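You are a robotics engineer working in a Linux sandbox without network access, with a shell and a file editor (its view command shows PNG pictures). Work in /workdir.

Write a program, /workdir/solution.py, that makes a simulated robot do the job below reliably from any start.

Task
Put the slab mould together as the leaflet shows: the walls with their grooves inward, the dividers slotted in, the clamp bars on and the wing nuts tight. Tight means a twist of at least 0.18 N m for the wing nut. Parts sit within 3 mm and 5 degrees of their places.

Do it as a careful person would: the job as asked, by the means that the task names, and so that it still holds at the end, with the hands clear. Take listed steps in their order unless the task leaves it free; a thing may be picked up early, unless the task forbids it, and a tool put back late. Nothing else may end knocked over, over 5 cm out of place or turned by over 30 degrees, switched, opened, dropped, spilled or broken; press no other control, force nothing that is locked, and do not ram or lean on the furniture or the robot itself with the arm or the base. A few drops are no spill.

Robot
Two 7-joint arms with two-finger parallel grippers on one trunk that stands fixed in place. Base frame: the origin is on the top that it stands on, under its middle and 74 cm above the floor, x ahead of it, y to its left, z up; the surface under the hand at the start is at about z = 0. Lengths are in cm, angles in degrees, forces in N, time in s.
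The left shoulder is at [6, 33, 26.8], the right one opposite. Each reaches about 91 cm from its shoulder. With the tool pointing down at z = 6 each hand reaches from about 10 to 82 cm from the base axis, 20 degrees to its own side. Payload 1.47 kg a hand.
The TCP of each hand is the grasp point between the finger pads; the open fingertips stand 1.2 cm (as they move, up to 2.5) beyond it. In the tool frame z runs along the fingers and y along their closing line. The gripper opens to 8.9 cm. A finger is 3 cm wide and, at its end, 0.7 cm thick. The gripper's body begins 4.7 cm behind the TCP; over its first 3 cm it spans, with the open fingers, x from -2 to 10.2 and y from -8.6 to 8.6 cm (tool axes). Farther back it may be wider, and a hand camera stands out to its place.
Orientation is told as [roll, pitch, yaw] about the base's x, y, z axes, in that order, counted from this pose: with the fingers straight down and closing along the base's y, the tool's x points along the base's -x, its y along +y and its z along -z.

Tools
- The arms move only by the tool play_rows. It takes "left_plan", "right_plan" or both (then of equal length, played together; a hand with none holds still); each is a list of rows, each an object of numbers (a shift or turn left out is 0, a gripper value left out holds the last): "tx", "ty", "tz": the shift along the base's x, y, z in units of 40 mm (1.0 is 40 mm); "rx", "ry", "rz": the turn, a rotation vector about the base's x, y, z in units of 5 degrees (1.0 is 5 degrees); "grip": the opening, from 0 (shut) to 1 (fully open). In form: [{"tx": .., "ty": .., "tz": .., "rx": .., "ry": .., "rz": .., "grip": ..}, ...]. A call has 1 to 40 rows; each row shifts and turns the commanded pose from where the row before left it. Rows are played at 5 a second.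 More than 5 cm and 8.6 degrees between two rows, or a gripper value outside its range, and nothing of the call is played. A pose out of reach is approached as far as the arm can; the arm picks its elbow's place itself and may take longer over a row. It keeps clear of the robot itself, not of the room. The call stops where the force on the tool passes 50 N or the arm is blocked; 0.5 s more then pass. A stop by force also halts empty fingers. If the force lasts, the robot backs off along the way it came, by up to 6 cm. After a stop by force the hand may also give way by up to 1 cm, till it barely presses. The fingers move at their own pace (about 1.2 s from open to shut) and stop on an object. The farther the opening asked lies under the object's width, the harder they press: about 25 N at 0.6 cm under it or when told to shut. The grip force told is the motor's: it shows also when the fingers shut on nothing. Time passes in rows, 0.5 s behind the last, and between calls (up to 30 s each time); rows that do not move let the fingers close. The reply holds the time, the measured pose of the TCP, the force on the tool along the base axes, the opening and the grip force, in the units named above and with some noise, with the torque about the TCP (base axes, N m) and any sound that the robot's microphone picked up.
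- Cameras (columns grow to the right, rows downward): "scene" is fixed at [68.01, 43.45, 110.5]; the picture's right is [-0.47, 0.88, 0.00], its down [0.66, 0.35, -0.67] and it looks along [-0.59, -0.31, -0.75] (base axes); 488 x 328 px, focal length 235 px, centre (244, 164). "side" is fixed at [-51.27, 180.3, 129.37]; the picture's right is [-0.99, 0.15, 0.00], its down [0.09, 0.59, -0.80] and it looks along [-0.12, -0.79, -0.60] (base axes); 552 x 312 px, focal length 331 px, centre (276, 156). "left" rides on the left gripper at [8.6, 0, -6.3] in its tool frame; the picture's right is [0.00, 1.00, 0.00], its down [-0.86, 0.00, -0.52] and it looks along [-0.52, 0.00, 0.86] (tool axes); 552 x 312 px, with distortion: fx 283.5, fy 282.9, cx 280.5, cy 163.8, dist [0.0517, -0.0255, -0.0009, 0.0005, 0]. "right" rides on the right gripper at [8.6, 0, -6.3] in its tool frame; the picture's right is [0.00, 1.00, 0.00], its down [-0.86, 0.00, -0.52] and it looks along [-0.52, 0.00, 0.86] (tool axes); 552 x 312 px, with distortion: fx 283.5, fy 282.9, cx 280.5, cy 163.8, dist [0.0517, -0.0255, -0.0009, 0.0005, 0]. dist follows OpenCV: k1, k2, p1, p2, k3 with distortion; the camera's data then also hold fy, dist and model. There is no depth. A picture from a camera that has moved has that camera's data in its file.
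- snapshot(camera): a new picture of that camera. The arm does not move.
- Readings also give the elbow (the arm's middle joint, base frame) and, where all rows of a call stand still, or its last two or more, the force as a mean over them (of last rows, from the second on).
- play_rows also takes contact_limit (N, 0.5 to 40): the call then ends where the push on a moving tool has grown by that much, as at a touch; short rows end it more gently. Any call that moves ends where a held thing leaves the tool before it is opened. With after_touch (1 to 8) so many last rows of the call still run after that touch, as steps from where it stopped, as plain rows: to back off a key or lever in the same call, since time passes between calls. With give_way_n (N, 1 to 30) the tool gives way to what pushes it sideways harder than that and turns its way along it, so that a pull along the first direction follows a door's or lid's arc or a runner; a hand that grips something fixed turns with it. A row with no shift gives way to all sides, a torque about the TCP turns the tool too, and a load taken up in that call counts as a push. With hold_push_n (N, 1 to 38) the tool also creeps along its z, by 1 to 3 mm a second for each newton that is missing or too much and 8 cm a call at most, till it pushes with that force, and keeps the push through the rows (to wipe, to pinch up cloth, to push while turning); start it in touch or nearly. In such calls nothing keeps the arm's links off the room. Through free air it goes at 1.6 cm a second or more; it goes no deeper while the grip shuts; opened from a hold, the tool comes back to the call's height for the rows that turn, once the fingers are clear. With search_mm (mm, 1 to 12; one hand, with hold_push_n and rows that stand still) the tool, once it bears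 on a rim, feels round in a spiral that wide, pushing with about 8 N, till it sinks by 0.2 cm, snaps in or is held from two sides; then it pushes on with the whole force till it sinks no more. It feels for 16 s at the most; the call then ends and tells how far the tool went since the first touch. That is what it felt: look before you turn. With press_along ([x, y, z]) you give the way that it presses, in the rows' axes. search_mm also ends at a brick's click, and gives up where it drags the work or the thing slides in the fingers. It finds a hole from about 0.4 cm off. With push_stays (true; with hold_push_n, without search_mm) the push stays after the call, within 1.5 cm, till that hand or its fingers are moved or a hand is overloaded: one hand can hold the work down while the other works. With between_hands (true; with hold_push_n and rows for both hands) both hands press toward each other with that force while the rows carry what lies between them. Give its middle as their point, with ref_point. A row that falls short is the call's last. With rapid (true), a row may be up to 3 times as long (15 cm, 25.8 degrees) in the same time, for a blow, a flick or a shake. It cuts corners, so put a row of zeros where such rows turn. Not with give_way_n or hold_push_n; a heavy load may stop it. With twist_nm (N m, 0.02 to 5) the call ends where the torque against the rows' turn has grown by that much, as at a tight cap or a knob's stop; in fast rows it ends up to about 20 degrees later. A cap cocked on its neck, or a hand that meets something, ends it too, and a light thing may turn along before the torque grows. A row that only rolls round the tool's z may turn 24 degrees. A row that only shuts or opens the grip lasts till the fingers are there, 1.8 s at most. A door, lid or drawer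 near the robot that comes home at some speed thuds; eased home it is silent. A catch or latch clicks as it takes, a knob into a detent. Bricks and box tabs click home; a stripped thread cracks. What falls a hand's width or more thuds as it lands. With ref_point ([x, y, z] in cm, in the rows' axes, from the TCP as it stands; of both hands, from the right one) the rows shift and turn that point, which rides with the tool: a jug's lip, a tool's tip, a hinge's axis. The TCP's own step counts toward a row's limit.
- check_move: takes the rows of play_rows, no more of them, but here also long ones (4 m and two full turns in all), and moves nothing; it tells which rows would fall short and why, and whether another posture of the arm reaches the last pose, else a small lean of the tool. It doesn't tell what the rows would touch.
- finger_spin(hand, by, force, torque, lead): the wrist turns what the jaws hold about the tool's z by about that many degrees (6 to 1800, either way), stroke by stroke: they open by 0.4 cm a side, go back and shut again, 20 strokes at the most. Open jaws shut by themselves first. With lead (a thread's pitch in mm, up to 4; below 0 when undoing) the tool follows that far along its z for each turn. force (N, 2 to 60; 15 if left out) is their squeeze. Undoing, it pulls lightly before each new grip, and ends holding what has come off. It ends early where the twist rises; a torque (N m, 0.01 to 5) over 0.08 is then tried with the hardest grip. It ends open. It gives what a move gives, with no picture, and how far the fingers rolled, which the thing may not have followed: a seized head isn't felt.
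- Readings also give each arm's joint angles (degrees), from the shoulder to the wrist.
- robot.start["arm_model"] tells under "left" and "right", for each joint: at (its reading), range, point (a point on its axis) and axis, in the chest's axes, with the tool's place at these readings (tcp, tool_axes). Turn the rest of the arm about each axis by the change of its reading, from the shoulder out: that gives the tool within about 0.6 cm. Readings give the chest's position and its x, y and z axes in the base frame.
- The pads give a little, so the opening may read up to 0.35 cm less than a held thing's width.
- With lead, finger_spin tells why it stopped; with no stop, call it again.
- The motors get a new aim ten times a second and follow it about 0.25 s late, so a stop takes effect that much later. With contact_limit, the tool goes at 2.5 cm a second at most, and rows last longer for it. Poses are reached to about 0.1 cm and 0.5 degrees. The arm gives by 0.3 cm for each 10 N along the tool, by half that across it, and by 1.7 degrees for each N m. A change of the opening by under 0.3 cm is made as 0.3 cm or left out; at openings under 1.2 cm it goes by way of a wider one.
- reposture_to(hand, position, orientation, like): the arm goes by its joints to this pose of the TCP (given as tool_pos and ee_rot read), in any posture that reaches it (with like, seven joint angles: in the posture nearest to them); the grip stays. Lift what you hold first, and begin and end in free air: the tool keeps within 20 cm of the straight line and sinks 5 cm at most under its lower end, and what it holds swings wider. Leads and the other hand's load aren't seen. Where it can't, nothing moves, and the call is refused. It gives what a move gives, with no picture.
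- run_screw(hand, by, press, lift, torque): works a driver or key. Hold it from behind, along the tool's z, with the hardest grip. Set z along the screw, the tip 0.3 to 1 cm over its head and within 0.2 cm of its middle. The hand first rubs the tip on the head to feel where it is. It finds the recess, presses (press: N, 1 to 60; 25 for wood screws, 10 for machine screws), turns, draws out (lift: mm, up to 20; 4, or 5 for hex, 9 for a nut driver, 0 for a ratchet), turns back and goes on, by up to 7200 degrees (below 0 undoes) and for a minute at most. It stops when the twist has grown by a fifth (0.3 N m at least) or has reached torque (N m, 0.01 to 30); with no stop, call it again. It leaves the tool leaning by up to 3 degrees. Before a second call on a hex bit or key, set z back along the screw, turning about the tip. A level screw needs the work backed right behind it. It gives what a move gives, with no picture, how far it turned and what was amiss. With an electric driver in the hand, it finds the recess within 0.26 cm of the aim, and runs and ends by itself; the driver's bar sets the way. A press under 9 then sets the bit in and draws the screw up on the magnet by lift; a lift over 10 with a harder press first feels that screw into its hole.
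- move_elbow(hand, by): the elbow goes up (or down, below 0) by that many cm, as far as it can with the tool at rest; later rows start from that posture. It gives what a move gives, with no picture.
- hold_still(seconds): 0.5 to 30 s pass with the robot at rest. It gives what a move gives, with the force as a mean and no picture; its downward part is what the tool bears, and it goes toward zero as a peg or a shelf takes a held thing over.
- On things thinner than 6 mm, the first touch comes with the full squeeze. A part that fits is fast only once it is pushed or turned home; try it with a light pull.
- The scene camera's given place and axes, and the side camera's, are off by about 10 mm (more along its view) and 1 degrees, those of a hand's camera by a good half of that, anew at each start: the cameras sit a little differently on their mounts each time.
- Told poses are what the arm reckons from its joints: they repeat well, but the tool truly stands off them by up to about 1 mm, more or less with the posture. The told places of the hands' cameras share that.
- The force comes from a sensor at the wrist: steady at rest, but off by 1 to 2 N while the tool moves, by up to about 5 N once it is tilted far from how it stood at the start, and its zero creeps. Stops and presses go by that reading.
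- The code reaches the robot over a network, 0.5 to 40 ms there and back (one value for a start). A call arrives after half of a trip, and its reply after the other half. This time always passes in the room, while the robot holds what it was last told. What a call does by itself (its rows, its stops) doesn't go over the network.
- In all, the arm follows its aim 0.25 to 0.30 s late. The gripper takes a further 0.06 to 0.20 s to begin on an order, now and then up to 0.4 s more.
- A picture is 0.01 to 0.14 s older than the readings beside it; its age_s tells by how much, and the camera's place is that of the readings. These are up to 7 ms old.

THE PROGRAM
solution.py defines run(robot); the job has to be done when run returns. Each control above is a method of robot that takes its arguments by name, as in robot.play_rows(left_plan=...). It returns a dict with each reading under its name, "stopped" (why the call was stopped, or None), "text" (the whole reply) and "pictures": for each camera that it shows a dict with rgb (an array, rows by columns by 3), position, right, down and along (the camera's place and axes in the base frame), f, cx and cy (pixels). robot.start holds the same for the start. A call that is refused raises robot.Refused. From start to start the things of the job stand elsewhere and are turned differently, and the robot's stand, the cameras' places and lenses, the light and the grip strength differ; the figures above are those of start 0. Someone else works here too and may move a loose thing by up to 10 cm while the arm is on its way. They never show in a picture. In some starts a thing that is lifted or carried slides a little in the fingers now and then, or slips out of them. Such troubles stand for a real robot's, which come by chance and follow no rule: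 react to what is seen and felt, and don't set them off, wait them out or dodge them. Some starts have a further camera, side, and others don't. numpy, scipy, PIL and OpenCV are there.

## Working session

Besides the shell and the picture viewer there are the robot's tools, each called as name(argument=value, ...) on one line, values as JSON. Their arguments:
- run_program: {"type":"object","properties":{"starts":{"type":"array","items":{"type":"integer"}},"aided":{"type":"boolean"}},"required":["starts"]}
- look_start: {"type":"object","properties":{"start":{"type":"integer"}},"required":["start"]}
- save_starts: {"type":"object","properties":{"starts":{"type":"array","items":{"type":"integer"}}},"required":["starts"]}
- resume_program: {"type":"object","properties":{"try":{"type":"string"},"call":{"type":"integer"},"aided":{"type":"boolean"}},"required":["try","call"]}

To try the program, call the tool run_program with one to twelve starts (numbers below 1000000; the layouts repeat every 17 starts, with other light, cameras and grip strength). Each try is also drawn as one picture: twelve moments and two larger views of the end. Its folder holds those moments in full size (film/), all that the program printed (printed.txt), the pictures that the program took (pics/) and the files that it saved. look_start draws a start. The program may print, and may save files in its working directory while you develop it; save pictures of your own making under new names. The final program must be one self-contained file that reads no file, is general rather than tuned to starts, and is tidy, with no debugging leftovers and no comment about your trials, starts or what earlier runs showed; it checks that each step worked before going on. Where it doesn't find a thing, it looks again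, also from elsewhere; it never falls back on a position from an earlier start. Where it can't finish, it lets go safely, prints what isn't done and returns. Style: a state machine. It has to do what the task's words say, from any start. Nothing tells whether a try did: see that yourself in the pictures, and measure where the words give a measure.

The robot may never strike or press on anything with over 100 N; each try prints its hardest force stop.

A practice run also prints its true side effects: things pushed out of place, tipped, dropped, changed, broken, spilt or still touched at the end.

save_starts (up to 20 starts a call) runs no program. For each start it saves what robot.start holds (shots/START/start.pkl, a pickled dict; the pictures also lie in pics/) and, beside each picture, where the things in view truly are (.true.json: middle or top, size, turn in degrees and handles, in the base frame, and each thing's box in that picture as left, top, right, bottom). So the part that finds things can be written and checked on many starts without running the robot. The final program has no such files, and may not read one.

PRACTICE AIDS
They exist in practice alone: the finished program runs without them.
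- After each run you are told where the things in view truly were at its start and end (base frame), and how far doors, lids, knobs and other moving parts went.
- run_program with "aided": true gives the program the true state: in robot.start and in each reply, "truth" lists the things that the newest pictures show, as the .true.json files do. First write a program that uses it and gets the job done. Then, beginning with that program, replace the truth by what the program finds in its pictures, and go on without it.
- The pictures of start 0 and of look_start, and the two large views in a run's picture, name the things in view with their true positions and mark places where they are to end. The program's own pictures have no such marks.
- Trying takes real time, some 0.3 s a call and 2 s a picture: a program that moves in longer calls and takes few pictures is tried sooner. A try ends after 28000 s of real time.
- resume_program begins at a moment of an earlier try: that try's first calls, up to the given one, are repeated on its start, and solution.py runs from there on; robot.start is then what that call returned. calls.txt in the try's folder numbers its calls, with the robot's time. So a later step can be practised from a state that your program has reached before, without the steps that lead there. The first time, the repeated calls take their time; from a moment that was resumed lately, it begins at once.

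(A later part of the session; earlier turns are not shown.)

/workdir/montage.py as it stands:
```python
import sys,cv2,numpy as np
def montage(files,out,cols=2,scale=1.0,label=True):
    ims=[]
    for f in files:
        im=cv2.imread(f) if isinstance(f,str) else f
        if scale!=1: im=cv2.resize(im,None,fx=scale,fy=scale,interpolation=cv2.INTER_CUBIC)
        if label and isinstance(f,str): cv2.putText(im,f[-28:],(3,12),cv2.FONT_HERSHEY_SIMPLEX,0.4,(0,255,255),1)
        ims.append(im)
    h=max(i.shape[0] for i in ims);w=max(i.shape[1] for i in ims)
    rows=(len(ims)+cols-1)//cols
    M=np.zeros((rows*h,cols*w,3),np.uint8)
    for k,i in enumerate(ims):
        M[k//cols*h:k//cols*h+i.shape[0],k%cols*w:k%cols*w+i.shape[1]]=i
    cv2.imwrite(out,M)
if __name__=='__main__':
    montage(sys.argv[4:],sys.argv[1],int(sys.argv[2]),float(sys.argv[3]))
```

```bash
cd /workdir && cat src/d_parts.py src/e_camera.py
```

```text
# ---------------------------------------------------------------- the parts

PLATE_TOP = 2.0
FLOOR_TOP = 2.6
RIM = 7.0
STUD_TOP = 9.4
STUDS = [(x, y) for x in (9.0, -9.0) for y in (11.0, -11.0)]
HOLDER_TOP = 0.8
GROOVE_DEPTH = 0.4
CELL = 2.87

# Mixes of red, green and blue in which a top face is brighter than what lies beside it.
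WHITE_TINT = np.array([0.0, 0.3, 1.0])
WOOD_TINT = np.array([1.0, 0.0, -0.6])
BLUE_TINT = np.array([-1.2, 1.0, 0.7])
RED_TINT = np.array([1.0, -1.0, 0.0])


def sides_of(corners):
    return zip(corners, corners[1:] + corners[:1])


def rectangle(x0, x1, y0, y1):
    return [(x0, y0), (x1, y0), (x1, y1), (x0, y1)]


class Outline:
    """Points along the edges of faces that are level in a frame.

    Each face is (corners anticlockwise, z, depth of its flank, tint, radius of its edges).
    """

    def __init__(self, faces, frame=Pose()):
        samples = []
        for corners, z, *looks in faces:
            for start, end in sides_of(corners):
                start, end = frame(np.r_[start, z]), frame(np.r_[end, z])
                length, along = np.linalg.norm(end - start), unit(end - start)
                count = max(1, round(length / (0.06 if length < 1.5 else 0.15 if length < 3 else 0.25)))
                for at in (np.arange(count) + 0.5) * length / count:
                    samples.append((start + at * along, along, min(at, length - at), *looks))
        self.points, self.along, self.inset, self.depth, self.tint, self.radius = map(np.array, zip(*samples))
        self.normal = frame.R[:, 2]
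        self.outward = np.cross(self.along, self.normal)

    def seen_from(self, eye):
        """Where the rounded edges show to an eye."""
        rays = eye - self.points
        angle = np.minimum(np.arctan2(rays @ self.normal, -(rays * self.outward).sum(1)), 1.15)[:, None]
        return self.points - self.radius[:, None] * ((1 - np.sin(angle)) * self.outward
                                                     + (1 - np.cos(angle)) * self.normal)


def prism(loops, thickness, tint, frame, radius=0.07):
    """Outlines of the four long sides of a flat shape, whose loops lie in a frame's middle plane."""
    half, outlines = max(y for _, y in loops[0]), []
    for _ in range(2):
        outlines.append(Outline([(loop, thickness / 2, thickness, tint, radius) for loop in loops], frame))
        runs = [rectangle(end[0], start[0], -thickness / 2, thickness / 2)
                for start, end in sides_of(loops[0]) if start[1] == end[1] == half]
        outlines.append(Outline([(run, half, 2 * half, tint, radius) for run in runs], frame @ Pose(R=spin(-90 * X))))
        loops = [[(x, -y) for x, y in loop[::-1]] for loop in loops]
        frame = frame @ Pose(R=spin(180 * X))
    return outlines


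def notched(length, width, notches, depth):
    """A rectangle with notches, given as (place, width), in its +y side."""
    top = width / 2
    corners = [(-length / 2, top), (-length / 2, -top), (length / 2, -top), (length / 2, top)]
    for place, gap in sorted(notches, reverse=True):
        high, low = place + gap / 2, place - gap / 2
        corners += [(high, top), (high, top - depth), (low, top - depth), (low, top)]
    return corners


class Kind:
    """The shape of a part: x along its length, z up, the origin in the middle of its foot."""

    def __init__(self, name, size, outlines, boxes=None, grooves=()):
        self.name, self.outlines, self.grooves = name, outlines, grooves
        self.size = np.array(size, float)
        self.length, self.width, self.height = size
        self.middle = self.height / 2 * Z
        self.boxes = boxes or Boxes(self.middle, np.eye(3), self.size / 2)


def wall(name, length, grooves):
    """A wall whose grooves face its +y."""
    outlines = prism([notched(length, 1.2, grooves, GROOVE_DEPTH)], 5.0, WOOD_TINT, Pose(2.5 * Z))
    return Kind(name, (length, 1.2, 5.0), outlines, grooves=[(place, 0.6 - GROOVE_DEPTH, 0) for place, _ in grooves])


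def divider(name, length, slots, slots_face):
    frame = Pose(2.2 * Z, spin(90 * slots_face * X))
    shape = notched(length, 4.4, [(place, 0.52) for place in slots], 2.2)
    return Kind(name, (length, 0.4, 4.4), prism([shape], 0.4, BLUE_TINT, frame))


def clamp_bar():
    holes = [[(x + 0.33 * math.cos(a), -0.33 * math.sin(a)) for a in np.arange(12) * math.pi / 6] for x in (-11, 11)]
    shape = rectangle(-12.2, 12.2, -1.1, 1.1)
    return Kind("clamp bar", (24.4, 2.2, 1.2), prism([shape] + holes, 1.2, RED_TINT, Pose(0.6 * Z)))


def mould_base():
    ledges = [(-7.475, 7.475, y - 0.38, y + 0.38) for y in (-9.845, 9.845)]
    ledges += [(x - 0.44, x + 0.44, y - 0.98, y + 0.98) for x in (-11.315, 11.315) for y in (-8.8, 8.8)]
    levels = [((-12.165, 12.165, -12.36, 12.36), 0.0, PLATE_TOP, WOOD_TINT, 0.15),
              ((-8.345, 8.345, -8.145, 8.145), PLATE_TOP, FLOOR_TOP, WHITE_TINT, 0.07)]
    levels += [(ledge, PLATE_TOP, PLATE_TOP + 0.8, WOOD_TINT, 0.07) for ledge in ledges]
    spans = [span + (low, high) for span, low, high, _, _ in levels]
    spans += [(x - 0.3, x + 0.3, y - 0.3, y + 0.3, PLATE_TOP, STUD_TOP) for x, y in STUDS]
    faces = [(rectangle(*span), high, high - low, tint, radius) for span, low, high, tint, radius in levels]
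    return Kind("base", (24.4, 24.8, PLATE_TOP), [Outline(faces)], Boxes.spanning(*spans))


BASE = mould_base()
LONG_WALL = wall("long wall", 21.6, [(-9.0, 1.32), (-CELL, 0.52), (CELL, 0.52), (9.0, 1.32)])
SHORT_WALL = wall("short wall", 17.08, [(0.0, 0.52)])
TWO_SLOT = divider("two-slot divider", 17.48, [-CELL, CELL], 1)
ONE_SLOT = divider("one-slot divider", 17.08, [0.0], -1)
BAR = clamp_bar()


class Thing:
    """A part and where it is."""

    def __init__(self, kind, pose):
        self.kind, self.pose = kind, pose

    @property
    def boxes(self):
        return self.kind.boxes.placed(self.pose)

    @property
    def middle(self):
        return self.pose(self.kind.middle)

    @property
    def outline(self):
        """The outline of the side that faces up."""
        return max(self.kind.outlines, key=lambda outline: self.pose.R[2] @ outline.normal)


# ---------------------------------------------------------------- pictures

class Eye:
    """What has been learnt about a hand's camera: how it sits on its mount, and its colour cast."""

    def __init__(self):
        self.error = np.zeros(6)
        self.balance = np.ones(3, np.float32)

    @property
    def correction(self):
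        return Pose(self.error[:3], spin(self.error[3:]))


class View:
    """One picture of a hand's camera, with the robot's parts that stood in its way."""

    def __init__(self, picture, eye, robot_boxes):
        self.rgb = np.asarray(picture["rgb"], np.uint8)
        self.eye, self.robot_boxes = eye, robot_boxes
        axes = np.c_[picture["right"], picture["down"], picture["along"]]
        self.told = Pose(picture["position"], Rotation.from_matrix(axes).as_matrix())
        self.focal = np.array([picture["f"], picture.get("fy", picture["f"])], float)
        self.centre = np.array([picture["cx"], picture["cy"]], float) - 0.5
        self.lens = np.array(picture.get("dist", np.zeros(5)), float)
        self.size = np.array(self.rgb.shape[1::-1])

    @property
    def pose(self):
        return self.told @ self.eye.correction

    def colours(self, blur=0.7):
        return cv2.GaussianBlur(self.rgb * self.eye.balance, (0, 0), blur)

    def project(self, points):
        """Pixels of points; those behind the camera or far off its axis land outside the picture."""
        local = self.pose.local(points)
        x, y = np.moveaxis(local[..., :2] / np.maximum(local[..., 2:], 1e-3), -1, 0)
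        k1, k2, p1, p2, k3 = self.lens
        r2 = np.minimum(x * x + y * y, 2.0)
        gain = 1 + r2 * (k1 + r2 * (k2 + r2 * k3))
        bent = np.stack([x * gain + 2 * p1 * x * y + p2 * (r2 + 2 * x * x),
                         y * gain + 2 * p2 * x * y + p1 * (r2 + 2 * y * y)], -1)
        return np.where((r2 < 2.0)[..., None], bent * self.focal + self.centre, -1000.0)

    def within(self, pixels, border=2.0):
        return ((pixels > border) & (pixels < self.size - 1 - border)).all(-1)

    def free_mask(self, others=Boxes()):
        """1 where neither the robot nor one of the other boxes is in the picture."""
        mask = np.pad(np.ones(self.size[::-1] - 4, np.float32), 2)
        for corners in self.pose.local((self.robot_boxes + others).corners()):
            front, back = corners[corners[:, 2] > 0.5], corners[corners[:, 2] <= 0.5]
            if len(front):
                cuts = [a + (b - a) * (a[2] - 0.5) / (a[2] - b[2]) for a in front for b in back]
                points = np.vstack([front] + cuts)
                pixels = points[:, :2] / points[:, 2:] * self.focal * 1.015 + self.centre
                cv2.fillConvexPoly(mask, cv2.convexHull(pixels.round().astype(np.int32)), 0.0)
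        return mask


def sample(image, pixels, how=cv2.INTER_LINEAR):
    """Values of an image at pixels given as a table (rows, columns, 2)."""
    return cv2.remap(image, pixels.astype(np.float32), None, how)


# ---------------------------------------------------------------- fitting edges

GLARE = 0.17  # pixels by which a bright face seems larger than it is


class Match:
    """The edges in a view that lie nearest to a thing's outline."""

    def __init__(self, view, colours, thing, blockers, reach):
        outline, camera = thing.outline, view.pose
        edges = outline.seen_from(thing.pose.local(camera.p))
        points = thing.pose(edges)
        at = view.project(points)
        along = view.project(thing.pose(edges + 0.05 * outline.along)) - at
        scale = np.linalg.norm(along, axis=1) / 0.05 + 1e-9
        along /= 0.05 * scale[:, None]
        normal = along[:, ::-1] * [-1, 1]
        outward = view.project(thing.pose(edges + 0.05 * outline.outward)) - at
        normal *= np.sign((normal * outward).sum(1))[:, None]
        foot = view.project(thing.pose(edges - outline.depth[:, None] * outline.normal))
        flank = ((foot - at) * normal).sum(1)
        usable = view.within(at, reach + 3) & ((flank < 0.3) | (flank > 4) | (scale > 15))
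        usable &= (outline.inset * scale > 2) | (outline.inset > 0.08) & (scale > 12) & (outline.inset * scale > 1.2)
        keep = np.flatnonzero(usable)
        blockers = blockers + view.robot_boxes + thing.boxes.grown(-0.03)
        keep = keep[~blockers.hide(thing.pose(outline.points[keep]), camera.p)]
        self.index, self.points = keep, points[keep]
        self.offset, self.strength = self._search(colours, at[keep], normal[keep], along[keep],
                                                  outline.tint[keep], reach)
        local, normal = camera.local(self.points), normal[keep]
        pull = np.c_[normal, -(normal * local[:, :2]).sum(1) / local[:, 2]] * view.focal[0] / local[:, 2:]
        self.pull = pull @ camera.R.T

    @staticmethod
    def _search(colours, at, normal, along, tint, reach):
        """Offset in pixels and strength of the best step across each point."""
        if not len(at):
            return np.zeros(0), np.zeros(0)
        offsets = np.arange(-round(2 * reach) - 2, round(2 * reach) + 3) / 2
        line = at[:, None] + offsets[:, None] * normal[:, None]
        profile = sum(sample(colours, line + side * along[:, None], cv2.INTER_CUBIC) for side in (-1, 0, 1)) / 3
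        step = profile[:, :-2] - profile[:, 2:]
        size = np.linalg.norm(step, axis=2) * ((step * tint[:, None]).sum(2) > 0)
        before, peak, after = size[:, :-2], size[:, 1:-1], size[:, 2:]
        offsets = offsets[2:-2]
        merit = peak * ((peak >= before) & (peak > after) & (before > 0) & (after > 0))
        best = np.arange(len(at)), np.argmax(merit * np.exp(-(offsets / reach) ** 2), 1)
        bend = np.minimum(before[best] - 2 * peak[best] + after[best], -1e-6)
        between = np.clip(0.25 * (before[best] - after[best]) / bend, -0.5, 0.5)
        return offsets[best[1]] + between - GLARE, merit[best]

    @property
    def hits(self):
        return (np.abs(self.offset) < 0.8) & (self.strength > 3)

    def rates(self, centre, axes):
        """How the outline's pixels move with a shift (cm) and a turn (degrees) in these axes."""
        return np.c_[self.pull @ axes, np.radians(np.cross(self.points - centre, self.pull)) @ axes]


class Group:
    """Things that a fit moves as one, and how far they may be off: 3 shifts and 3 turns in given axes."""

    def __init__(self, things, doubt, frame=None):
        self.things, self.doubt = list(things), np.maximum(np.array(doubt, float), 1e-4)
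        self.frame = frame or self.things[0].pose
        self.total = np.zeros(6)
        self.motion = Pose()
        self.seen = self.hits = 0
        self.spread = self.doubt

    def move(self, step):
        motion = self.frame @ Pose(step[:3], spin(step[3:])) @ self.frame.inv()
        for thing in self.things:
            thing.pose = motion @ thing.pose
        self.total += step
        self.motion = motion @ self.motion

    @property
    def quality(self):
        """Share of the outline in sight that was found in its place."""
        return self.hits / max(self.seen, 20)


RESTING = (1.0, 1.0, 0.0, 0.0, 0.0, 4.0)
MOUNT_DOUBT = np.array([0.6, 0.6, 1.2, 0.7, 0.7, 0.7])
COARSE, FINE = (7, 5, 3, 2, 1.5), (3, 2, 1.5)


def fit(views, groups, scenery=(), eyes=(), reaches=COARSE):
    """Moves the groups, and corrects the eyes, till the outlines lie on the edges in the views."""
    pictures = [view.colours() for view in views]
    moving = [thing for group in groups for thing in group.things]
    everything = moving + [thing for thing in scenery if thing not in moving]
    doubt = np.concatenate([group.doubt for group in groups] + [MOUNT_DOUBT] * len(eyes))
    for reach in reaches:
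        tables, offsets, weights = [], [], []
        for place, group in enumerate(groups):
            group.seen = group.hits = 0
            for thing in group.things:
                blockers = joined(other.boxes for other in everything if other is not thing).grown(0.15)
                for view, colours in zip(views, pictures):
                    match = Match(view, colours, thing, blockers, reach)
                    table = np.zeros((len(match.points), len(doubt)))
                    table[:, 6 * place:6 * place + 6] = match.rates(group.frame.p, group.frame.R)
                    if view.eye in eyes:
                        first = 6 * (len(groups) + eyes.index(view.eye))
                        table[:, first:first + 6] = -match.rates(view.pose.p, view.pose.R)
                    tables.append(table)
                    offsets.append(match.offset)
                    weights.append(np.clip((match.strength - 2) / 8, 0, 1) / 0.5 ** 2)
                    group.seen += len(match.points)
                    group.hits += int(match.hits.sum())
        table, offset, weight = np.vstack(tables), np.concatenate(offsets), np.concatenate(weights)
        total = np.concatenate([group.total for group in groups] + [eye.error for eye in eyes])
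        step = np.zeros(len(doubt))
        for scale in np.geomspace(reach, reach / 5, 5):
            trust = weight / (1 + ((offset - table @ step) / scale) ** 2)
            normal = table.T @ (table * trust[:, None]) + np.diag(doubt ** -2)
            step = np.linalg.solve(normal, table.T @ (trust * offset) - total / doubt ** 2)
        spread = np.sqrt(np.diag(np.linalg.inv(normal))).reshape(-1, 6)
        for group, own, own_spread in zip(groups, step.reshape(-1, 6), spread):
            group.move(own)
            group.spread = own_spread
        for eye, own in zip(eyes, step.reshape(-1, 6)[len(groups):]):
            eye.error = eye.error + own
```

```bash
cd /workdir && cat src/f_find.py src/fa_mould.py src/g_room.py src/ga_grips.py
```

```text
# ---------------------------------------------------------------- finding things

def warmth(colours):
    return (colours[..., 0] - colours[..., 2]) / (colours[..., 0] + colours[..., 2] + 10)


def not_brown(colours):
    return -np.clip(warmth(colours), 0, 0.4)


def paleness(colours):
    high, low = colours.max(-1), colours.min(-1)
    return np.clip(low / (high + 5), 0.55, 0.85) + 0.1 * np.log(low + 20)


def tinted(tint):
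    return lambda colours: np.log(np.maximum(colours @ tint.astype(np.float32), 0) + 25)


class TopView:
    """A feature of the pictures, gathered on a level plane."""

    def __init__(self, views, feature, frame, halves, step, hiding=Boxes()):
        self.frame, self.step = frame, step
        self.counts = np.round(np.array(halves) / step).astype(int)
        xs, ys = (np.arange(-count, count + 1) * step for count in self.counts)
        points = frame(np.stack(np.meshgrid(xs, ys, [0.0]), -1)[:, :, 0])
        total, self.weight = np.zeros((2, len(ys), len(xs)), np.float32)
        for view in views:
            pixels = view.project(points)
            rays = view.pose.p - points
            trust = sample(view.free_mask(hiding), pixels) * (30 * rays[..., 2] / (rays * rays).sum(-1)) ** 2
            total += trust * sample(feature(view.colours()), pixels)
            self.weight += trust
        known = self.weight > 0.01
        self.values = total / np.maximum(self.weight, 1e-6)
        self.values[~known] = np.median(self.values[known]) if known.any() else 0

    def place(self, column, line):
        return self.frame(np.r_[(np.array([column, line]) - self.counts) * self.step, 0])

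    def search(self, pairs, angles, count, apart=2.0):
        """Best places for a pattern of patches (x, y, length, width): in each pair the first outshines the second."""
        side = int(np.hypot(*self.counts)) + 1
        border = int(max(max(abs(x), abs(y)) for pair in pairs for x, y, _, _ in pair) / self.step) + 1
        inner, found = 2 * side + 1, []
        for angle in angles:
            turn = spin(angle * Z)[:2, :2]
            warp = np.c_[turn, self.counts - turn @ np.full(2, side + border)]
            turned = cv2.warpAffine(self.values, warp, (inner + 2 * border,) * 2, borderMode=cv2.BORDER_REPLICATE,
                                    flags=cv2.INTER_LINEAR | cv2.WARP_INVERSE_MAP)
            means = {size: cv2.blur(turned, tuple(2 * int(extent / self.step / 2) + 1 for extent in size))
                     for size in {patch[2:] for pair in pairs for patch in pair}}

            def mean(patch):
                left, top = (border + round(at / self.step) for at in patch[:2])
                return means[patch[2:]][top:top + inner, left:left + inner]

            steps = [mean(bright) - mean(dark) for bright, dark in pairs]
            score = 0.75 * functools.reduce(cv2.min, steps) + 0.25 / len(steps) * sum(steps)
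            for _ in range(count):
                _, best, _, at = cv2.minMaxLoc(score)
                cv2.circle(score, at, round(apart / self.step), -9.0, -1)
                centre = self.place(*warp @ np.r_[np.add(at, border), 1])
                found.append((best, Pose(centre, self.frame.R @ spin(angle * Z))))
        best_apart = []
        for score, pose in sorted(found, key=lambda each: -each[0]):
            if all(np.linalg.norm(pose.p - other.p) > apart for _, other in best_apart):
                best_apart.append((score, pose))
                if len(best_apart) == count:
                    break
        return best_apart


def strip_pattern(length, width):
    """A strip that outshines its sides, third by third, and what lies beyond its ends."""
    third, core, flank = length / 3, 0.7 * width, 0.5
    pairs = [((x * third, 0, third, core), (x * third, side * (width / 2 + 0.45), third, flank))
             for x in (-1, 0, 1) for side in (-1, 1)]
    return pairs + [((end * (length / 2 - 0.7), 0, 0.8, core), (end * (length / 2 + 0.7), 0, 0.8, core))
                    for end in (-1, 1)]


def find_base(views):
    """The base, roughly and up to a quarter turn: a pale square within a brown frame."""
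    pairs = [((7 * x, 7 * y) + size, (10.3 * x, 10.3 * y) + size)
             for x, y, size in ((1, 0, (2, 13)), (-1, 0, (2, 13)), (0, 1, (13, 2)), (0, -1, (13, 2)))]
    plan = TopView(views, not_brown, flat(30, 0, FLOOR_TOP), (70, 100), 0.4)
    score, pose = plan.search(pairs, np.arange(0, 90, 3), 1)[0]
    return pose.at_height(0) if score > 0.12 else None


def find_leaflet(views, base):
    """The middle of the leaflet's foot, with y pointing away from the reader."""
    pairs = [((x, 1.2, 13, 1.2), (x, -0.9, 13, 0.8)) for x in (-13.5, 0, 13.5)]
    pairs += [((end * 19, 1.5, 2.4, 2), (end * 23.5, 0.5, 2.4, 2)) for end in (-1, 1)]
    plan = TopView(views, paleness, base, (40, 40), 0.4)
    score, pose = plan.search(pairs, np.arange(0, 360, 1.5), 1)[0]
    return pose if score > 0.05 else None


def leaflet_boxes(foot):
    """The leaning leaflet with its stand, and the room's wall behind it."""
    sheet = Boxes.spanning((-22.5, 22.5, 0, 8, 0, 30)).placed(Pose(R=spin(-26.8 * X)))
    return (sheet + Boxes.spanning((-22.5, 22.5, 12, 20, 0, 27), (-200, 200, 19.5, 40, 0, 150))).placed(foot)


def white_balance(views, base, eye):
    """Learns a camera's colour cast from the mould's white floor."""
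    grid = np.linspace(-6, 6, 9)
    points = base(np.stack(np.meshgrid(grid, grid, [FLOOR_TOP]), -1).reshape(-1, 3))
    seen = [np.zeros((0, 3))]
    for view in views:
        if view.eye is eye:
            pixels = view.project(points)[None]
            seen.append(sample(view.rgb, pixels)[sample(view.free_mask(), pixels) > 0.99])
    seen = np.vstack(seen)
    seen = seen[(seen.max(1) < 250) & (seen.min(1) > 60)]
    if len(seen) > 20:
        eye.balance = np.median(seen.mean(1, keepdims=True) / seen, 0).astype(np.float32)


def contrast(views, thing, bright, dark, scenery=()):
    """How much some points of a thing outshine others, in the thing's tint."""
    feature = tinted(thing.outline.tint[0])
    blockers = joined(other.boxes for other in scenery if other is not thing)
    points = thing.pose(np.r_[bright, dark])
    total = weight = 0.0
    for view in views:
        pixels = view.project(points)
        usable = view.within(pixels) & ~(blockers + view.robot_boxes).hide(points, view.pose.p)
        usable = usable.reshape(2, -1).all(0)
        values = sample(feature(view.colours(0.3)), pixels[None]).reshape(2, -1)
        trust = np.linalg.norm(thing.pose.p - view.pose.p) ** -4
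        total += trust * (values[0] - values[1])[usable].sum()
        weight += trust * usable.sum()
    return total / weight if weight else 0.0


def groove_evidence(views, wall, scenery=()):
    """Above 0 if the wall's grooves face its +y."""
    places = [0.0] if wall.kind is SHORT_WALL else [-9.0, -CELL, CELL, 9.0]
    bright = [(x + step, side * 0.4, 5.0) for x in places for step, side in ((0, -1), (1.2, 1), (-1.2, 1))]
    dark = [(x + step, side * 0.4, 5.0) for x in places for step, side in ((0, 1), (1.2, -1), (-1.2, -1))]
    return contrast(views, wall, bright, dark, scenery)


def slot_evidence(views, divider, scenery=()):
    """Well above 0 if the divider has two slots in its top."""
    bright = [(x + step, 0, 4.4) for x in (-CELL, CELL) for step in (-1, 1)]
    dark = [(x + step / 12, 0, 4.4) for x in (-CELL, CELL) for step in (-1, 1)]
    return contrast(views, divider, bright, dark, scenery)


LOOSE = (1.0, 1.0, 0.3, 0.3, 1.0, 4.0)


def find_parts(views, kind, frame, halves, support, scenery, count=5):
    """Parts of a kind that stand upright at this height, best first, each with its quality."""
    plan = TopView(views, tinted(kind.outlines[0].tint[0]), frame.at_height(support + kind.height), halves, 0.15)
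    found = []
    for score, pose in plan.search(strip_pattern(kind.length, kind.width), np.arange(0, 180, 1.5), count):
        if score > 0.08:
            thing = Thing(kind, pose.at_height(support))
            group = Group([thing], LOOSE)
            fit(views, [group], scenery, reaches=FINE)
            found.append((score, group.quality, thing))
    return found


# ---------------------------------------------------------------- the mould

class Place:
    """Where a part belongs on the base. From the entry height down, it has only a fine play."""

    def __init__(self, kind, pose, entry, outward=(0, 0, 0)):
        self.kind, self.pose, self.entry = kind, pose, entry
        self.outward = np.array(outward, float)
        self.thing = None

    @property
    def turns(self):
        return (0,) if self.kind.grooves else (0, 180)


def leaflet_steps():
    """The places of the parts, step by step as the leaflet shows them."""
    return [[Place(LONG_WALL, flat(0, 8.8 * side, PLATE_TOP, 90 + 90 * side), PLATE_TOP + 0.8, side * Y)
             for side in (1, -1)],
            [Place(SHORT_WALL, flat(9.0 * side, 0, PLATE_TOP, 90 * side), RIM, side * X) for side in (1, -1)],
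            [Place(TWO_SLOT, flat(0, 0, FLOOR_TOP), RIM)],
            [Place(ONE_SLOT, flat(CELL * side, 0, FLOOR_TOP, 90), RIM) for side in (1, -1)],
            [Place(BAR, flat(9.0 * side, 0, RIM, 90), STUD_TOP) for side in (1, -1)]]


class Mould:
    """The base and the parts that have been put on it."""

    def __init__(self, pose):
        self.base = Thing(BASE, pose)
        self.level = 0.0
        self.steps = leaflet_steps()

    @property
    def places(self):
        return [place for step in self.steps for place in step]

    @property
    def things(self):
        return [self.base] + [place.thing for place in self.places if place.thing]

    def open_places(self):
        """The empty places of the first step that isn't done."""
        return next(filter(None, ([place for place in step if not place.thing] for step in self.steps)), [])

    def target(self, place, turn=0):
        """The pose for a part, lined up with the grooves that take its ends."""
        pose = self.base.pose @ place.pose.turned(turn * Z)
        grooves = [thing.pose(groove) for thing in self.things for groove in thing.kind.grooves]
        ends = pose(np.outer((-0.5, 0.5), place.kind.length * X))
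        near = [groove for end in ends for groove in grooves if np.linalg.norm((groove - end)[:2]) < 0.5]
        if len(near) != 2:
            return pose
        return flat(*np.mean(near, 0)[:2], pose.p[2], heading(near[1] - near[0]))

    def measure(self, views, scenery, doubt=1.0):
        """Fits the mould to new views, first as a whole and then part by part."""
        things = [Thing(thing.kind, thing.pose.raised(self.level - self.base.pose.p[2])) for thing in self.things]
        scenery = [thing for thing in scenery if thing not in self.things]
        whole = Group(things, (doubt, doubt, 0.08, 0.07, 0.07, 3 * doubt))
        fit(views, [whole], scenery)
        log('  mould q %.2f n %d' % (whole.quality, whole.seen), whole.total, whole.spread)
        if whole.quality < 0.5:
            raise Trouble("the mould is not where it was")
        singles = [Group([thing], (0.05, 0.05, 0, 0, 0, 0.2)) for thing in things]
        fit(views, singles, scenery, reaches=(2, 1.5))
        log('   singles', [(g.things[0].kind.name[:5], round(g.quality, 2), g.seen, g.total[[0, 1, 5]].round(3).tolist()) for g in singles])
        for known, thing in zip(self.things, things):
            height = known.pose.p[2] - self.base.pose.p[2] + things[0].pose.p[2]
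            thing.pose = flat(*thing.pose.p[:2], height, thing.pose.yaw)
        for known, thing in zip(self.things, things):
            known.pose = thing.pose


# ---------------------------------------------------------------- keeping clear

BENCH = Boxes.spanning((-200, 200, -200, 200, -10, 0))
TRUNK = Boxes.column(0, 0, 5.6, 0, 5) + Boxes.column(0, 0, 5.0, 5, 16) + Boxes.column(0, 0, 2.5, 16, 100)
WRIST_MARGIN = 10.0


class Room:
    """What stands around the arms, and ways that keep clear of it."""

    def __init__(self, arms):
        self.arms = arms
        self.fixtures = Boxes()
        self.mould, self.loose = None, []

    @property
    def things(self):
        return (self.mould.things if self.mould else []) + self.loose

    def other(self, arm):
        return self.arms[1 - self.arms.index(arm)]

    def obstacles(self, arm, without=(), other_arm=True):
        """Everything that this arm could hit; the other arm may be left out if it is to be parked."""
        other = self.other(arm)
        boxes = BENCH + TRUNK + self.fixtures + joined(t.boxes for t in self.things if t not in without)
        return boxes + (other.boxes if other_arm else other.pedestal)

    @staticmethod
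    def gap(arm, pose, hand_boxes, obstacles, wrist_margin=WRIST_MARGIN):
        """Clearance of an arm with its tool at a pose; minus infinity where it can't get there."""
        joints = arm.chain.solve(pose)
        if joints is None or arm.chain.margin(joints) < wrist_margin:
            return -math.inf
        return min(hand_boxes.placed(pose).distance(obstacles + arm.pedestal),
                   arm.chain.links(joints).distance(obstacles) + 1.0)

    def effort(self, arm, pose, grip, thing=None):
        """How awkward it is to come down to a pose with the fingers open; infinite where it can't be done."""
        hand, obstacles = gripper_boxes(grip.opening, 0.7), self.obstacles(arm, [thing], other_arm=False)
        if min(self.gap(arm, pose.raised(height), hand, obstacles) for height in (0, 7)) < 0.1:
            return math.inf
        joints = arm.chain.solve(pose)
        cramped = max(0, 3 - self.gap(arm, pose.raised(7), hand, obstacles))
        return max(0, 30 - arm.chain.margin(joints)) / 6 + cramped / 2 + abs(joints[3] - 120) / 60

    @staticmethod
    def within_reach(arm, pose):
        """The pose, drawn toward the shoulder if it would stretch the arm."""
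        inward = unit((arm.chain.shoulder - pose.p) * [1, 1, 0])
        for pull in np.arange(0, 20, 1.5):
            joints = arm.chain.solve(pose.moved(pull * inward))
            if joints is not None and joints[3] > 36:
                return pose.moved(pull * inward)
        return pose

    def way(self, arm, goal, margin=2.0):
        """Poses that lead up, across and down to the goal, as low as is safe, each with its clearance."""
        start, obstacles = arm.pose, self.obstacles(arm)
        hand = arm.hand_boxes
        first, last = arm.chain.solve(start, loosely=True), arm.chain.solve(goal)
        if first is None or last is None:
            raise Trouble(f"a pose is out of the {arm.hand} hand's reach")
        at_start, at_goal = (hand.placed(pose).distance(obstacles) for pose in (start, goal))
        count = math.ceil(max(np.abs(last - first).max() / 10, np.linalg.norm(goal.p - start.p) / 4, 1))
        shares = np.arange(count + 1) / count
        arc = [arm.chain.frames(first + share * (last - first))[0] for share in shares]
        chord = [Pose(start.p + share * (goal.p - start.p), via.R) for share, via in zip(shares, arc)]
        inward = [via.moved(12 * math.sin(math.pi * share) * unit((arm.chain.shoulder - via.p) * [1, 1, 0]))
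                  for share, via in zip(shares, arc)]

        def routes(need):
            for height in np.arange(max(start.p[2], goal.p[2]), 52, 4.0):
                up, down = ([(end.at_height(z), min(need, near - 0.3)) for z in np.arange(height, end.p[2] + 0.1, -4.0)]
                            for end, near in ((start, at_start), (goal, at_goal)))
                for track in (chord, arc, inward):
                    yield up[::-1] + [(via.at_height(height), need) for via in track[1:-1]] + down

        for need in (margin, 0.8):
            for route in itertools.chain([[(via, need) for via in chord[1:-1]]], routes(need)):
                way = []
                for via, least in route:
                    via = self.within_reach(arm, via)
                    gap = self.gap(arm, via, hand, obstacles, 2)
                    if gap < least:
                        break
                    way.append((via, gap))
                else:
                    return way + [(goal, 0.0)]
        raise Trouble(f"no free way was found for the {arm.hand} hand")

    def go(self, arm, goal):
        """Moves along a free way, in legs between which the elbow is brought back."""
        leg = []
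        for via, gap in self.way(arm, goal):
            leg.append(via)
            if via is goal or len(leg) >= 7 and gap > 4:
                arm.follow(leg)
                if via is not goal:
                    arm.straighten()
                leg = []

    def park(self, arm):
        """Takes an arm out of the other's way, as far to its own side as the room allows."""
        side = np.sign(arm.chain.shoulder[1])
        hand, obstacles = arm.hand_boxes, self.obstacles(arm)
        for azimuth in side * np.array([85, 65, 45, 25, 5, -15, -30, -45]):
            for radius in (32, 26):
                goal = Pose(arm.chain.shoulder * [1, 1, 0] + radius * direction(azimuth) + 34 * Z,
                            tool_axes(azimuth + 180))
                if np.linalg.norm(goal.p - arm.pose.p) < 1:
                    return
                if self.gap(arm, goal, hand, obstacles) > 3:
                    with contextlib.suppress(Trouble):
                        return self.go(arm, goal)
        raise Trouble(f"no place was found to park the {arm.hand} arm")

    def view(self, arm):
        """A new picture of this arm's camera."""
        picture = arm.link.call("snapshot", camera=arm.hand)["pictures"][arm.hand]
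        fingers = finger_boxes(arm.opening).grown(0.15).placed(arm.pose)
        return View(picture, arm.eye, TRUNK + self.other(arm).boxes + arm.pedestal + fingers)

    def viewpoints(self, arm, point, distance, count, slants=(CAMERA_SLANT, 15, 45, 0, 55)):
        """Up to so many safe poses from which the camera sees a point, spread round it."""
        hand = arm.hand_boxes
        obstacles = self.obstacles(arm, other_arm=False)
        screens = self.fixtures + TRUNK + arm.pedestal + self.other(arm).pedestal
        azimuth, poses = heading(point - arm.chain.shoulder), []
        for roll in range(20, 341, 20):
            for slant in slants:
                pose = looking_at(point, distance, azimuth + roll, slant)
                if (self.gap(arm, pose, hand, obstacles, 17) > 2.5
                        and not screens.hide(point[None], pose(CAMERA_AT))[0]):
                    poses.append(pose)
                    break
        picks = sorted({int((index + 0.5) * len(poses) / count) for index in range(count)})
        poses = [poses[index] for index in picks] if poses else []
        return poses if (arm.pose.yaw + 180 - azimuth) % 360 < 180 else poses[::-1]

    def views_from(self, arm, poses):
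        """Pictures from those of the poses that can be reached."""
        views = []
        if poses:
            self.park(self.other(arm))
        for pose in poses:
            with contextlib.suppress(Trouble):
                self.go(arm, pose)
                views.append(self.view(arm))
        return views


# ---------------------------------------------------------------- grips

class Grip:
    """A way to hold a part: the tool's pose in the part's frame, the width held and the opening before."""

    def __init__(self, pose, width, opening, cost):
        self.pose, self.width, self.opening, self.cost = pose, width, opening, cost


def top_grips(kind, offsets, pitches):
    """Grips from above on the long faces, off the middle toward the camera so that it sees the part's end."""
    grips = []
    for yaw, offset, pitch in itertools.product((0, 180), offsets, pitches):
        R = tool_axes(yaw, pitch)
        height = max(kind.height - 2.7, 0.2 + 1.5 * abs(R[2, 0]))
        tip = height * Z - offset * direction(yaw)
        cost = abs(pitch) / 8 + (pitch < 0) + abs(offset - offsets[0]) / 3
        grips.append(Grip(Pose(tip - finger_reach(kind.width) * R[:, 2], R), kind.width, kind.width + 1.5, cost))
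    return grips


SEATING_GRIPS = {kind: top_grips(kind, offsets, (0, 12, -12, 24)) for kind, offsets in (
    (LONG_WALL, (1.6, 4.0)), (SHORT_WALL, (1.5, 4.0)), (TWO_SLOT, (1.5, 4.0)), (ONE_SLOT, (2.4, 4.5)), (BAR, (4.6,)))}
```

```bash
cd /workdir && cat src/h_job.py devlog.py exp5.py off.py
```

```text
# ---------------------------------------------------------------- the job

class Job:
    """The state machine. Each state is a method that returns the next state."""

    def __init__(self, robot):
        link = Link(robot)
        self.arms = [Arm(link, hand) for hand in HANDS]
        self.room = Room(self.arms)
        self.views, self.loose = [], self.room.loose
        self.mould = self.leaflet = None

    def nearest_first(self, point):
        return sorted(self.arms, key=lambda arm: np.linalg.norm((point - arm.chain.shoulder)[:2]))

    def look_around(self):
        """Each hand turns on the spot, high up, to find the base and the leaflet."""
        for arm in self.arms:
            spot = arm.pose.at_height(38)
            arm.line(spot)
            azimuth = heading(spot.p - arm.chain.shoulder)
            rolls = np.linspace(30, 330, 5)[::1 if -azimuth % 360 < 180 else -1]
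            arm.reposture(Pose(spot.p, tool_axes(azimuth + rolls[0])))
            for roll in rolls:
                arm.line(Pose(spot.p, tool_axes(azimuth + roll)))
                self.views.append(self.room.view(arm))
            arm.straighten()
        base = find_base(self.views)
        if base is None:
            raise Trouble("the base was not found")
        for arm in self.arms:
            white_balance(self.views, base, arm.eye)
        self.leaflet = find_leaflet(self.views, base)
        if self.leaflet is None:
            raise Trouble("the leaflet was not found")
        self.mould = self.room.mould = Mould(base)
        self.room.fixtures = leaflet_boxes(self.leaflet)
        return self.calibrate

    def calibrate(self):
        """Views of the base from all round give its place, and how the cameras sit on the hands."""
        middle = self.mould.base.pose(FLOOR_TOP * Z)
        for arm in self.nearest_first(middle)[::-1]:
            poses = self.room.viewpoints(arm, middle, 30, 5)
            poses += self.room.viewpoints(arm, middle, 25, 2, slants=(0, 15, 45))[::-1]
            self.views += self.room.views_from(arm, poses)
        eyes, trials = [arm.eye for arm in self.arms], []
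        for quarter in (0, 90):
            for eye in eyes:
                eye.error = np.zeros(6)
            group = Group([Thing(BASE, self.mould.base.pose.turned(quarter * Z))], (1, 1, 0.05, 0, 0, 4))
            fit(self.views, [group], eyes=eyes, reaches=(12, 9) + COARSE)
            trials.append((group.quality, group.things[0].pose, [eye.error for eye in eyes]))
        quality, self.mould.base.pose, errors = max(trials, key=lambda trial: trial[0])
        for eye, error in zip(eyes, errors):
            eye.error = error
            white_balance(self.views, self.mould.base.pose, eye)
        log('calibrate', [t[0] for t in trials], self.mould.base.pose.p, self.mould.base.pose.yaw, errors, [e.balance for e in eyes])
        if quality < 0.6:
            raise Trouble("the base's outline does not fit the pictures")
        return self.survey

    def look_over(self, spots, distance, count):
        """Views of spots on the bench, each by the nearer arm that can see it."""
        plans = {arm: [] for arm in self.arms}
        for spot in spots:
            for arm in self.nearest_first(spot):
                poses = self.room.viewpoints(arm, spot, distance, count)
                plans[arm] += poses
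                if poses:
                    break
        return [view for arm, poses in plans.items() for view in self.room.views_from(arm, poses)]

    def survey(self):
        """Finds the walls, the dividers and the bars beside the base."""
        bench = Pose(self.mould.base.pose.p, self.leaflet.R)
        self.views += self.look_over(bench([(x, 3, 3) for x in (-36, -22, 22, 36)]), 30, 2)
        for kind, count in ((LONG_WALL, 2), (SHORT_WALL, 2), (ONE_SLOT, 3), (BAR, 2)):
            for score, quality, thing in find_parts(self.views, kind, bench, (56, 28), HOLDER_TOP, self.mould.things, count):
                if kind.grooves and groove_evidence(self.views, thing) < 0:
                    thing.pose = thing.pose.turned(180 * Z)
                if kind is ONE_SLOT and slot_evidence(self.views, thing) > 0.2:
                    thing.kind = TWO_SLOT
                self.loose.append(thing)
                log('  found', thing.kind.name, '%.2f %.2f' % (score, quality), thing.pose.p, round(thing.pose.yaw, 1))
        eyes = [arm.eye for arm in self.arms]
        groups = [Group([self.mould.base], (1, 1, 0.1, 0, 0, 4))] + [Group([thing], LOOSE) for thing in self.loose]
        fit(self.views, groups, eyes=eyes, reaches=(5,) + FINE)
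        self.mould.level = self.mould.base.pose.p[2]
        log('  eyes', [e.error for e in eyes], [round(g.quality, 2) for g in groups])
        return self.choose

    def choose(self):
        """Chooses the next part, its place, the hand and the grip."""
        places = self.mould.open_places()
        if not places:
            return None
        kind, options = places[0].kind, []
        for arm, grip in itertools.product(self.arms, SEATING_GRIPS[kind]):
            picks = [(self.room.effort(arm, thing.pose @ grip.pose, grip, thing), thing)
                     for thing in self.loose if thing.kind is kind]
            puts = [(self.room.effort(arm, self.mould.target(place, turn) @ grip.pose, grip), place, turn)
                    for place in places for turn in place.turns]
            options += [(grip.cost + pick + put, arm, grip, thing, place, turn)
                        for pick, thing in picks for put, place, turn in puts]
        effort, self.arm, self.grip, self.thing, self.place, self.turn = min(options, key=lambda each: each[0])
        log('  choose', kind.name, effort, self.arm.hand, self.grip.pose.p, self.grip.cost, self.thing.pose.p, self.place.pose.p, self.turn)
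        if effort == math.inf:
            raise Trouble(f"no hand can bring the {kind.name} to its place")
        return self.pick_up

    def pick_up(self):
        arm, thing, grip = self.arm, self.thing, self.grip
        self.room.park(self.room.other(arm))
        arm.set_opening(grip.opening)
        self.room.go(arm, (thing.pose @ grip.pose).raised(7))
        arm.straighten()
        group = Group([thing], (1, 1, 0.03, 0, 0, 3))
        fit([self.room.view(arm)], [group], self.room.things)
        log('  before pick q %.2f n %d' % (group.quality, group.seen), group.total, group.spread)
        if group.quality < 0.5:
            raise Trouble(f"the {thing.kind.name} is not where it was")
        goal = thing.pose @ grip.pose
        arm.line(goal.raised(3.5))
        if arm.feel(goal.p - arm.pose.p, step=0.4):
            raise Trouble(f"the fingers met something at the {thing.kind.name}")
        if abs(arm.shut() - grip.width + 0.1) > 0.3:
            raise Trouble(f"the fingers missed the {thing.kind.name}")
        log('  gripped', arm.opening, arm.wrench(), arm.pose.gap(goal))
        arm.take(thing)
        self.loose.remove(thing)
        self.measure_held(self.room.view(arm))
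        if arm.feel(2 * Z, limit=10, step=0.4):
            raise Trouble(f"the {thing.kind.name} did not come free")
        arm.line(goal.raised(7))
        log('  lifted', arm.opening, arm.wrench())
        self.measure_held(self.room.view(arm))
        return self.line_up

    def measure_held(self, view):
        arm = self.arm
        tool = arm.pose
        free = Thing(arm.held.kind, tool @ arm.held.pose)
        group = Group([free], (1, 0.1, 0.5, 0, 4, 0.3), Pose(tool.p, free.pose.R))
        fit([view], [group])
        log('  held free q %.2f n %d' % (group.quality, group.seen), group.total, group.spread)
        thing = Thing(arm.held.kind, tool @ arm.held.pose)
        group = Group([thing], (1, 0.1, 0, 0, 0, 0.3), Pose(tool.p, thing.pose.R))
        fit([view], [group])
        log('  held tight q %.2f' % group.quality, group.total)
        arm.held.pose = tool.inv() @ thing.pose
        return thing

    def aim(self, height):
        """The tool's pose that holds the part over its place, with its foot at this height."""
        return self.mould.target(self.place, self.turn).at_height(height + self.mould.base.pose.p[2]) @ self.arm.held.pose.inv()

    def line_up(self):
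        arm = self.arm
        self.room.go(arm, self.aim(STUD_TOP + 2.5))
        arm.straighten()
        for look in range(3):
            view = self.room.view(arm)
            held = self.measure_held(view)
            self.mould.measure([view], self.room.things + [held], 0.15 if look else 1.0)
            goal = self.aim(self.place.entry + 0.5)
            log('  line up', look, arm.pose.gap(goal))
            if look == 0:
                arm.line(goal.at_height(arm.pose.p[2]))
                if arm.feel(goal.p - arm.pose.p, step=0.4):
                    raise Trouble(f"the {held.kind.name} met something over its place")
            arm.settle(goal)
        return self.seat

    def seat(self):
        arm, place = self.arm, self.place
        goal = self.aim(place.pose.p[2])
        frame = goal @ arm.held.pose
        entry = place.entry - place.pose.p[2]
        zero = arm.wrench()

        def left():
            return arm.pose.p[2] - goal.p[2]

        for dx, dy, dyaw in SEARCH:
            aim = frame @ flat(dx, dy, 0, dyaw) @ arm.held.pose.inv()
            if dx or dy or dyaw:
                arm.settle(aim.at_height(arm.pose.p[2] + 0.25))
            err = frame.local((arm.pose @ arm.held.pose).p)
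            stopped = left() > entry - 0.3 and arm.feel((entry - 0.45 - left()) * Z, limit=1.0, step=0.06)
            log('   entered' if not stopped else '   blocked', left() - entry)
            if not stopped:
                stopped = arm.feel((-0.4 - left()) * Z, limit=4.0)
            at_stop = arm.read('contact_force') - zero[0], arm.read('wrist_torque') - zero[1]
            force, torque = arm.wrench()
            log('  peck', err, frame.local((arm.pose @ arm.held.pose).p), round(wrap((arm.pose @ arm.held.pose).yaw - frame.yaw), 2), stopped, 'F', at_stop[0] @ frame.R, (force - zero[0]) @ frame.R, 'T', at_stop[1] @ frame.R, (torque - zero[1]) @ frame.R)
            if left() < 0.25:
                return self.let_go
        raise Trouble(f"the {place.kind.name} did not go in")

    def let_go(self):
        arm, place = self.arm, self.place
        self.measure_held(self.room.view(arm))
        if place.outward.any():
            arm.feel(0.25 * self.mould.base.pose.R @ place.outward, limit=2.0, step=0.05)
            log('  outward', arm.wrench(), arm.pose.gap(self.aim(place.pose.p[2])))
        thing = Thing(place.kind, self.mould.target(place, self.turn))
        arm.set_opening(self.grip.opening)
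        arm.held = None
        arm.line(arm.pose.raised(9))
        arm.set_opening(FULL_OPEN)
        place.thing = thing
        views = [self.room.view(arm)]
        self.mould.measure(views, self.room.things)
        for each in self.mould.places:
            if each.thing:
                local = self.mould.base.pose.inv() @ each.thing.pose
                log('    ', each.kind.name, local.p - each.pose.p, round(wrap(local.yaw - each.pose.yaw, 180), 2))
        return self.choose


SEARCH = [(0, 0, 0)] + [(r * math.cos(a), r * math.sin(a), 0) for r in (0.06, 0.12, 0.18) for a in np.arange(8) * 3 * math.pi / 4]


# ================= dev only
import pickle, time
np.set_printoptions(precision=3,suppress=True,linewidth=200)
OUT=open('out.txt','w')
def log(*a): print(*a,file=OUT,flush=True)
def st(tag,a): log(tag,a.hand,a.pose.p,a.read('ee_rot'),a.read('joint angles'),'F',a.read('contact_force'),'T',a.read('wrist_torque'),'w',a.opening,a.read('grasp_force'))
SHOTS=[]; TAG=['']
_view=Room.view
def _v(self,arm):
    v=_view(self,arm); r=arm.link.reading
    SHOTS.append(dict(hand=arm.hand,tag=TAG[0],picture=r['pictures'][arm.hand],reading={k:x for k,x in r.items() if k not in('pictures','text')})); v.number=len(SHOTS)-1
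    return v
Room.view=_v
_ti=Trouble.__init__
def _t(self,*a): log('   TROUBLE',*a); Exception.__init__(self,*a)
Trouble.__init__=_t
_rep=Arm.reposture
def _r(self,goal): log('   reposture',self.hand,self.read('joint angles')); _rep(self,goal)
Arm.reposture=_r
def dump(robot): pickle.dump(dict(shots=SHOTS,start={k:v for k,v in robot.start.items() if k!='pictures'}),open('shots.pkl','wb'))
_arr=Arm.arrive
def _a(self,rows,goal):
    j=self.read('joint angles')
    try: _arr(self,rows,goal)
    except Trouble:
        log('     from',j,'goal',goal.p,self.chain.solve(goal,True)); st('     at',self); log('     ',self.link.reading['text'][-300:].replace('\n',' | ')); raise
Arm.arrive=_a
import io, base64, zlib
CALLS=[0]
_call=Link.call
def _c(self,name,**k):
    r=_call(self,name,**k); CALLS[0]+=1; return r
Link.call=_c
def _named():
    d={k:v for k,v in globals().items() if isinstance(v,(type,Kind)) and getattr(v,'__module__','')==Kind.__module__}
    return d
class _P(pickle.Pickler):
    def persistent_id(s,o):
        if isinstance(o,Link): return 'link'
        if isinstance(o,View): return 'view'
        return s.names.get(id(o))
def save_state(job,state):
    f=io.BytesIO(); p=_P(f); p.names={id(v):k for k,v in _named().items()}; p.dump((job,state.__name__))
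    STATES[CALLS[0]]=base64.b64encode(zlib.compress(f.getvalue())).decode()
STATES={}
def load_state(robot,text):
    link=Link(robot)
    class U(pickle.Unpickler):
        def persistent_load(s,k): return link if k=='link' else None if k=='view' else globals()[k]
    job,name=U(io.BytesIO(zlib.decompress(base64.b64decode(text)))).load()
    job.views=[]
    return job,getattr(job,name)
def dump(robot):
    pickle.dump(dict(shots=SHOTS,start={k:v for k,v in robot.start.items() if k!='pictures'}),open('shots.pkl','wb'))
    pickle.dump(STATES,open('states.pkl','wb'))
RESUME=None

def run(robot):
    if RESUME: CALLS[0]=RESUME[0]; job,state=load_state(robot,RESUME[1])
    else: job=Job(robot); state=job.look_around
    t0=time.time()
    try:
        while state:
            save_state(job,state)
            TAG[0]=state.__name__; log('==',state.__name__,'call',CALLS[0],'real',round(time.time()-t0),'clock',job.arms[0].link.reading['clock'],'shot',len(SHOTS)); state=state()
        log('end',round(time.time()-t0),len(SHOTS))
    except Trouble as e: print('trouble',e)
    finally: dump(robot)
import sys,json,glob,os,pickle,time
exec(open('/workdir/tmp/lib.py').read())
log=print
from montage import montage
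np.set_printoptions(precision=3,suppress=True,linewidth=200)
CAM=Pose([8.64,0,-6.24],np.c_[[0,1,0],[-.8552,0,-.5182],[-.5182,0,.8552]])
def load_view(png,eye,opening=8.87):
    j=json.load(open(png[:-4]+'.json')); j['rgb']=cv2.imread(png)[...,::-1].copy()
    v=View(j,eye,Boxes()); v.robot_boxes=gripper_boxes(opening).placed(v.told@CAM.inv()).grown(.2); v.name=os.path.basename(png); return v
def draw(v,things,k=2,reach=1.5,gamma=.8,others=()):
    im=cv2.resize(((v.rgb[...,::-1]/255.)**gamma*255).astype(np.uint8),None,fx=k,fy=k,interpolation=cv2.INTER_CUBIC)
    c=v.colours()
    for t in things:
        m=Match(v,c,t,joined(o.boxes for o in list(things)+list(others) if o is not t).grown(.15),reach)
        for p,h in zip(v.project(m.points),m.hits):
            cv2.circle(im,tuple(((p+.5)*k-.5).round().astype(int)),1 if k>2 else 0,(0,255,0) if h else (0,0,255),-1)
    return im
def edge_report(views,thing,others=()):
    """mean outward offset in cm for every straight edge"""
    o=thing.outline; key=np.round(np.c_[o.outward,(o.points*o.outward).sum(1),o.points[:,2]],2); acc={}
    for v in views:
        m=Match(v,v.colours(),thing,joined(x.boxes for x in others if x is not thing).grown(.15),2)
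        rate=(m.pull*(o.outward[m.index]@thing.pose.R.T)).sum(1)
        for i,d,r,s in zip(m.index,m.offset,rate,m.strength):
            if s>3: acc.setdefault(tuple(key[i]),[]).append((d/r,d))
    for k,a in sorted(acc.items()):
        a=np.array(a)
        if len(a)>8: print('  n',np.array(k[:2]),'at',k[3],'z',k[4],'N',len(a),'cm %.3f px %.2f mad %.2f'%(np.median(a[:,0]),np.median(a[:,1]),np.median(abs(a[:,1]-np.median(a[:,1])))))
class FakeRobot:
    def __init__(s,start): s.start=start
def load_shots(path,eyes=None):
    D=pickle.load(open(path,'rb')); link=Link(FakeRobot(D['start'])); arms=[Arm(link,h) for h in HANDS]
    eyes=eyes or {h:Eye() for h in HANDS}; V=[]
    for s in D['shots']:
        link.reading.update(s['reading']); a=arms[HANDS.index(s['hand'])]; o=arms[1-HANDS.index(s['hand'])]
        fingers=finger_boxes(a.opening)
        v=View(s['picture'],eyes[s['hand']],TRUNK+o.boxes+a.pedestal+fingers.placed(a.pose).grown(.15)); v.hand=s['hand']; v.truth=s['reading'].get('truth',[]); v.tag=s.get('tag'); v.tool=a.pose; V.append(v)
    return V,eyes,arms,D
def gray(a,k=1):
    lo,hi=np.percentile(a,[.2,99.9]); im=np.clip((a-lo)/(hi-lo),0,1)*255
    return cv2.resize(cv2.cvtColor(im.astype(np.uint8),cv2.COLOR_GRAY2BGR),None,fx=k,fy=k)
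def all_truth(V):
    T=[]
    for v in V:
        for t in v.truth:
            if not any(t['name']==u['name'] and np.allclose(t['centre'],u['centre'],atol=.3) for u in T): T.append(t)
    return T
import base64,zlib,io
def state_of(run,call,link=None):
    S=pickle.load(open(f'runs/{run}/states.pkl','rb'))
    class U(pickle.Unpickler):
        def persistent_load(s,k): return link if k=='link' else None if k=='view' else globals()[k]
    return U(io.BytesIO(zlib.decompress(base64.b64decode(S[call])))).load()[0]
def load_run(run,call):
    job=state_of(run,call); V,eyes,arms,D=load_shots(f'runs/{run}/shots.pkl',{a.hand:a.eye for a in job.arms})
    for a in job.arms: a.link=arms[0].link
    return V,job
```

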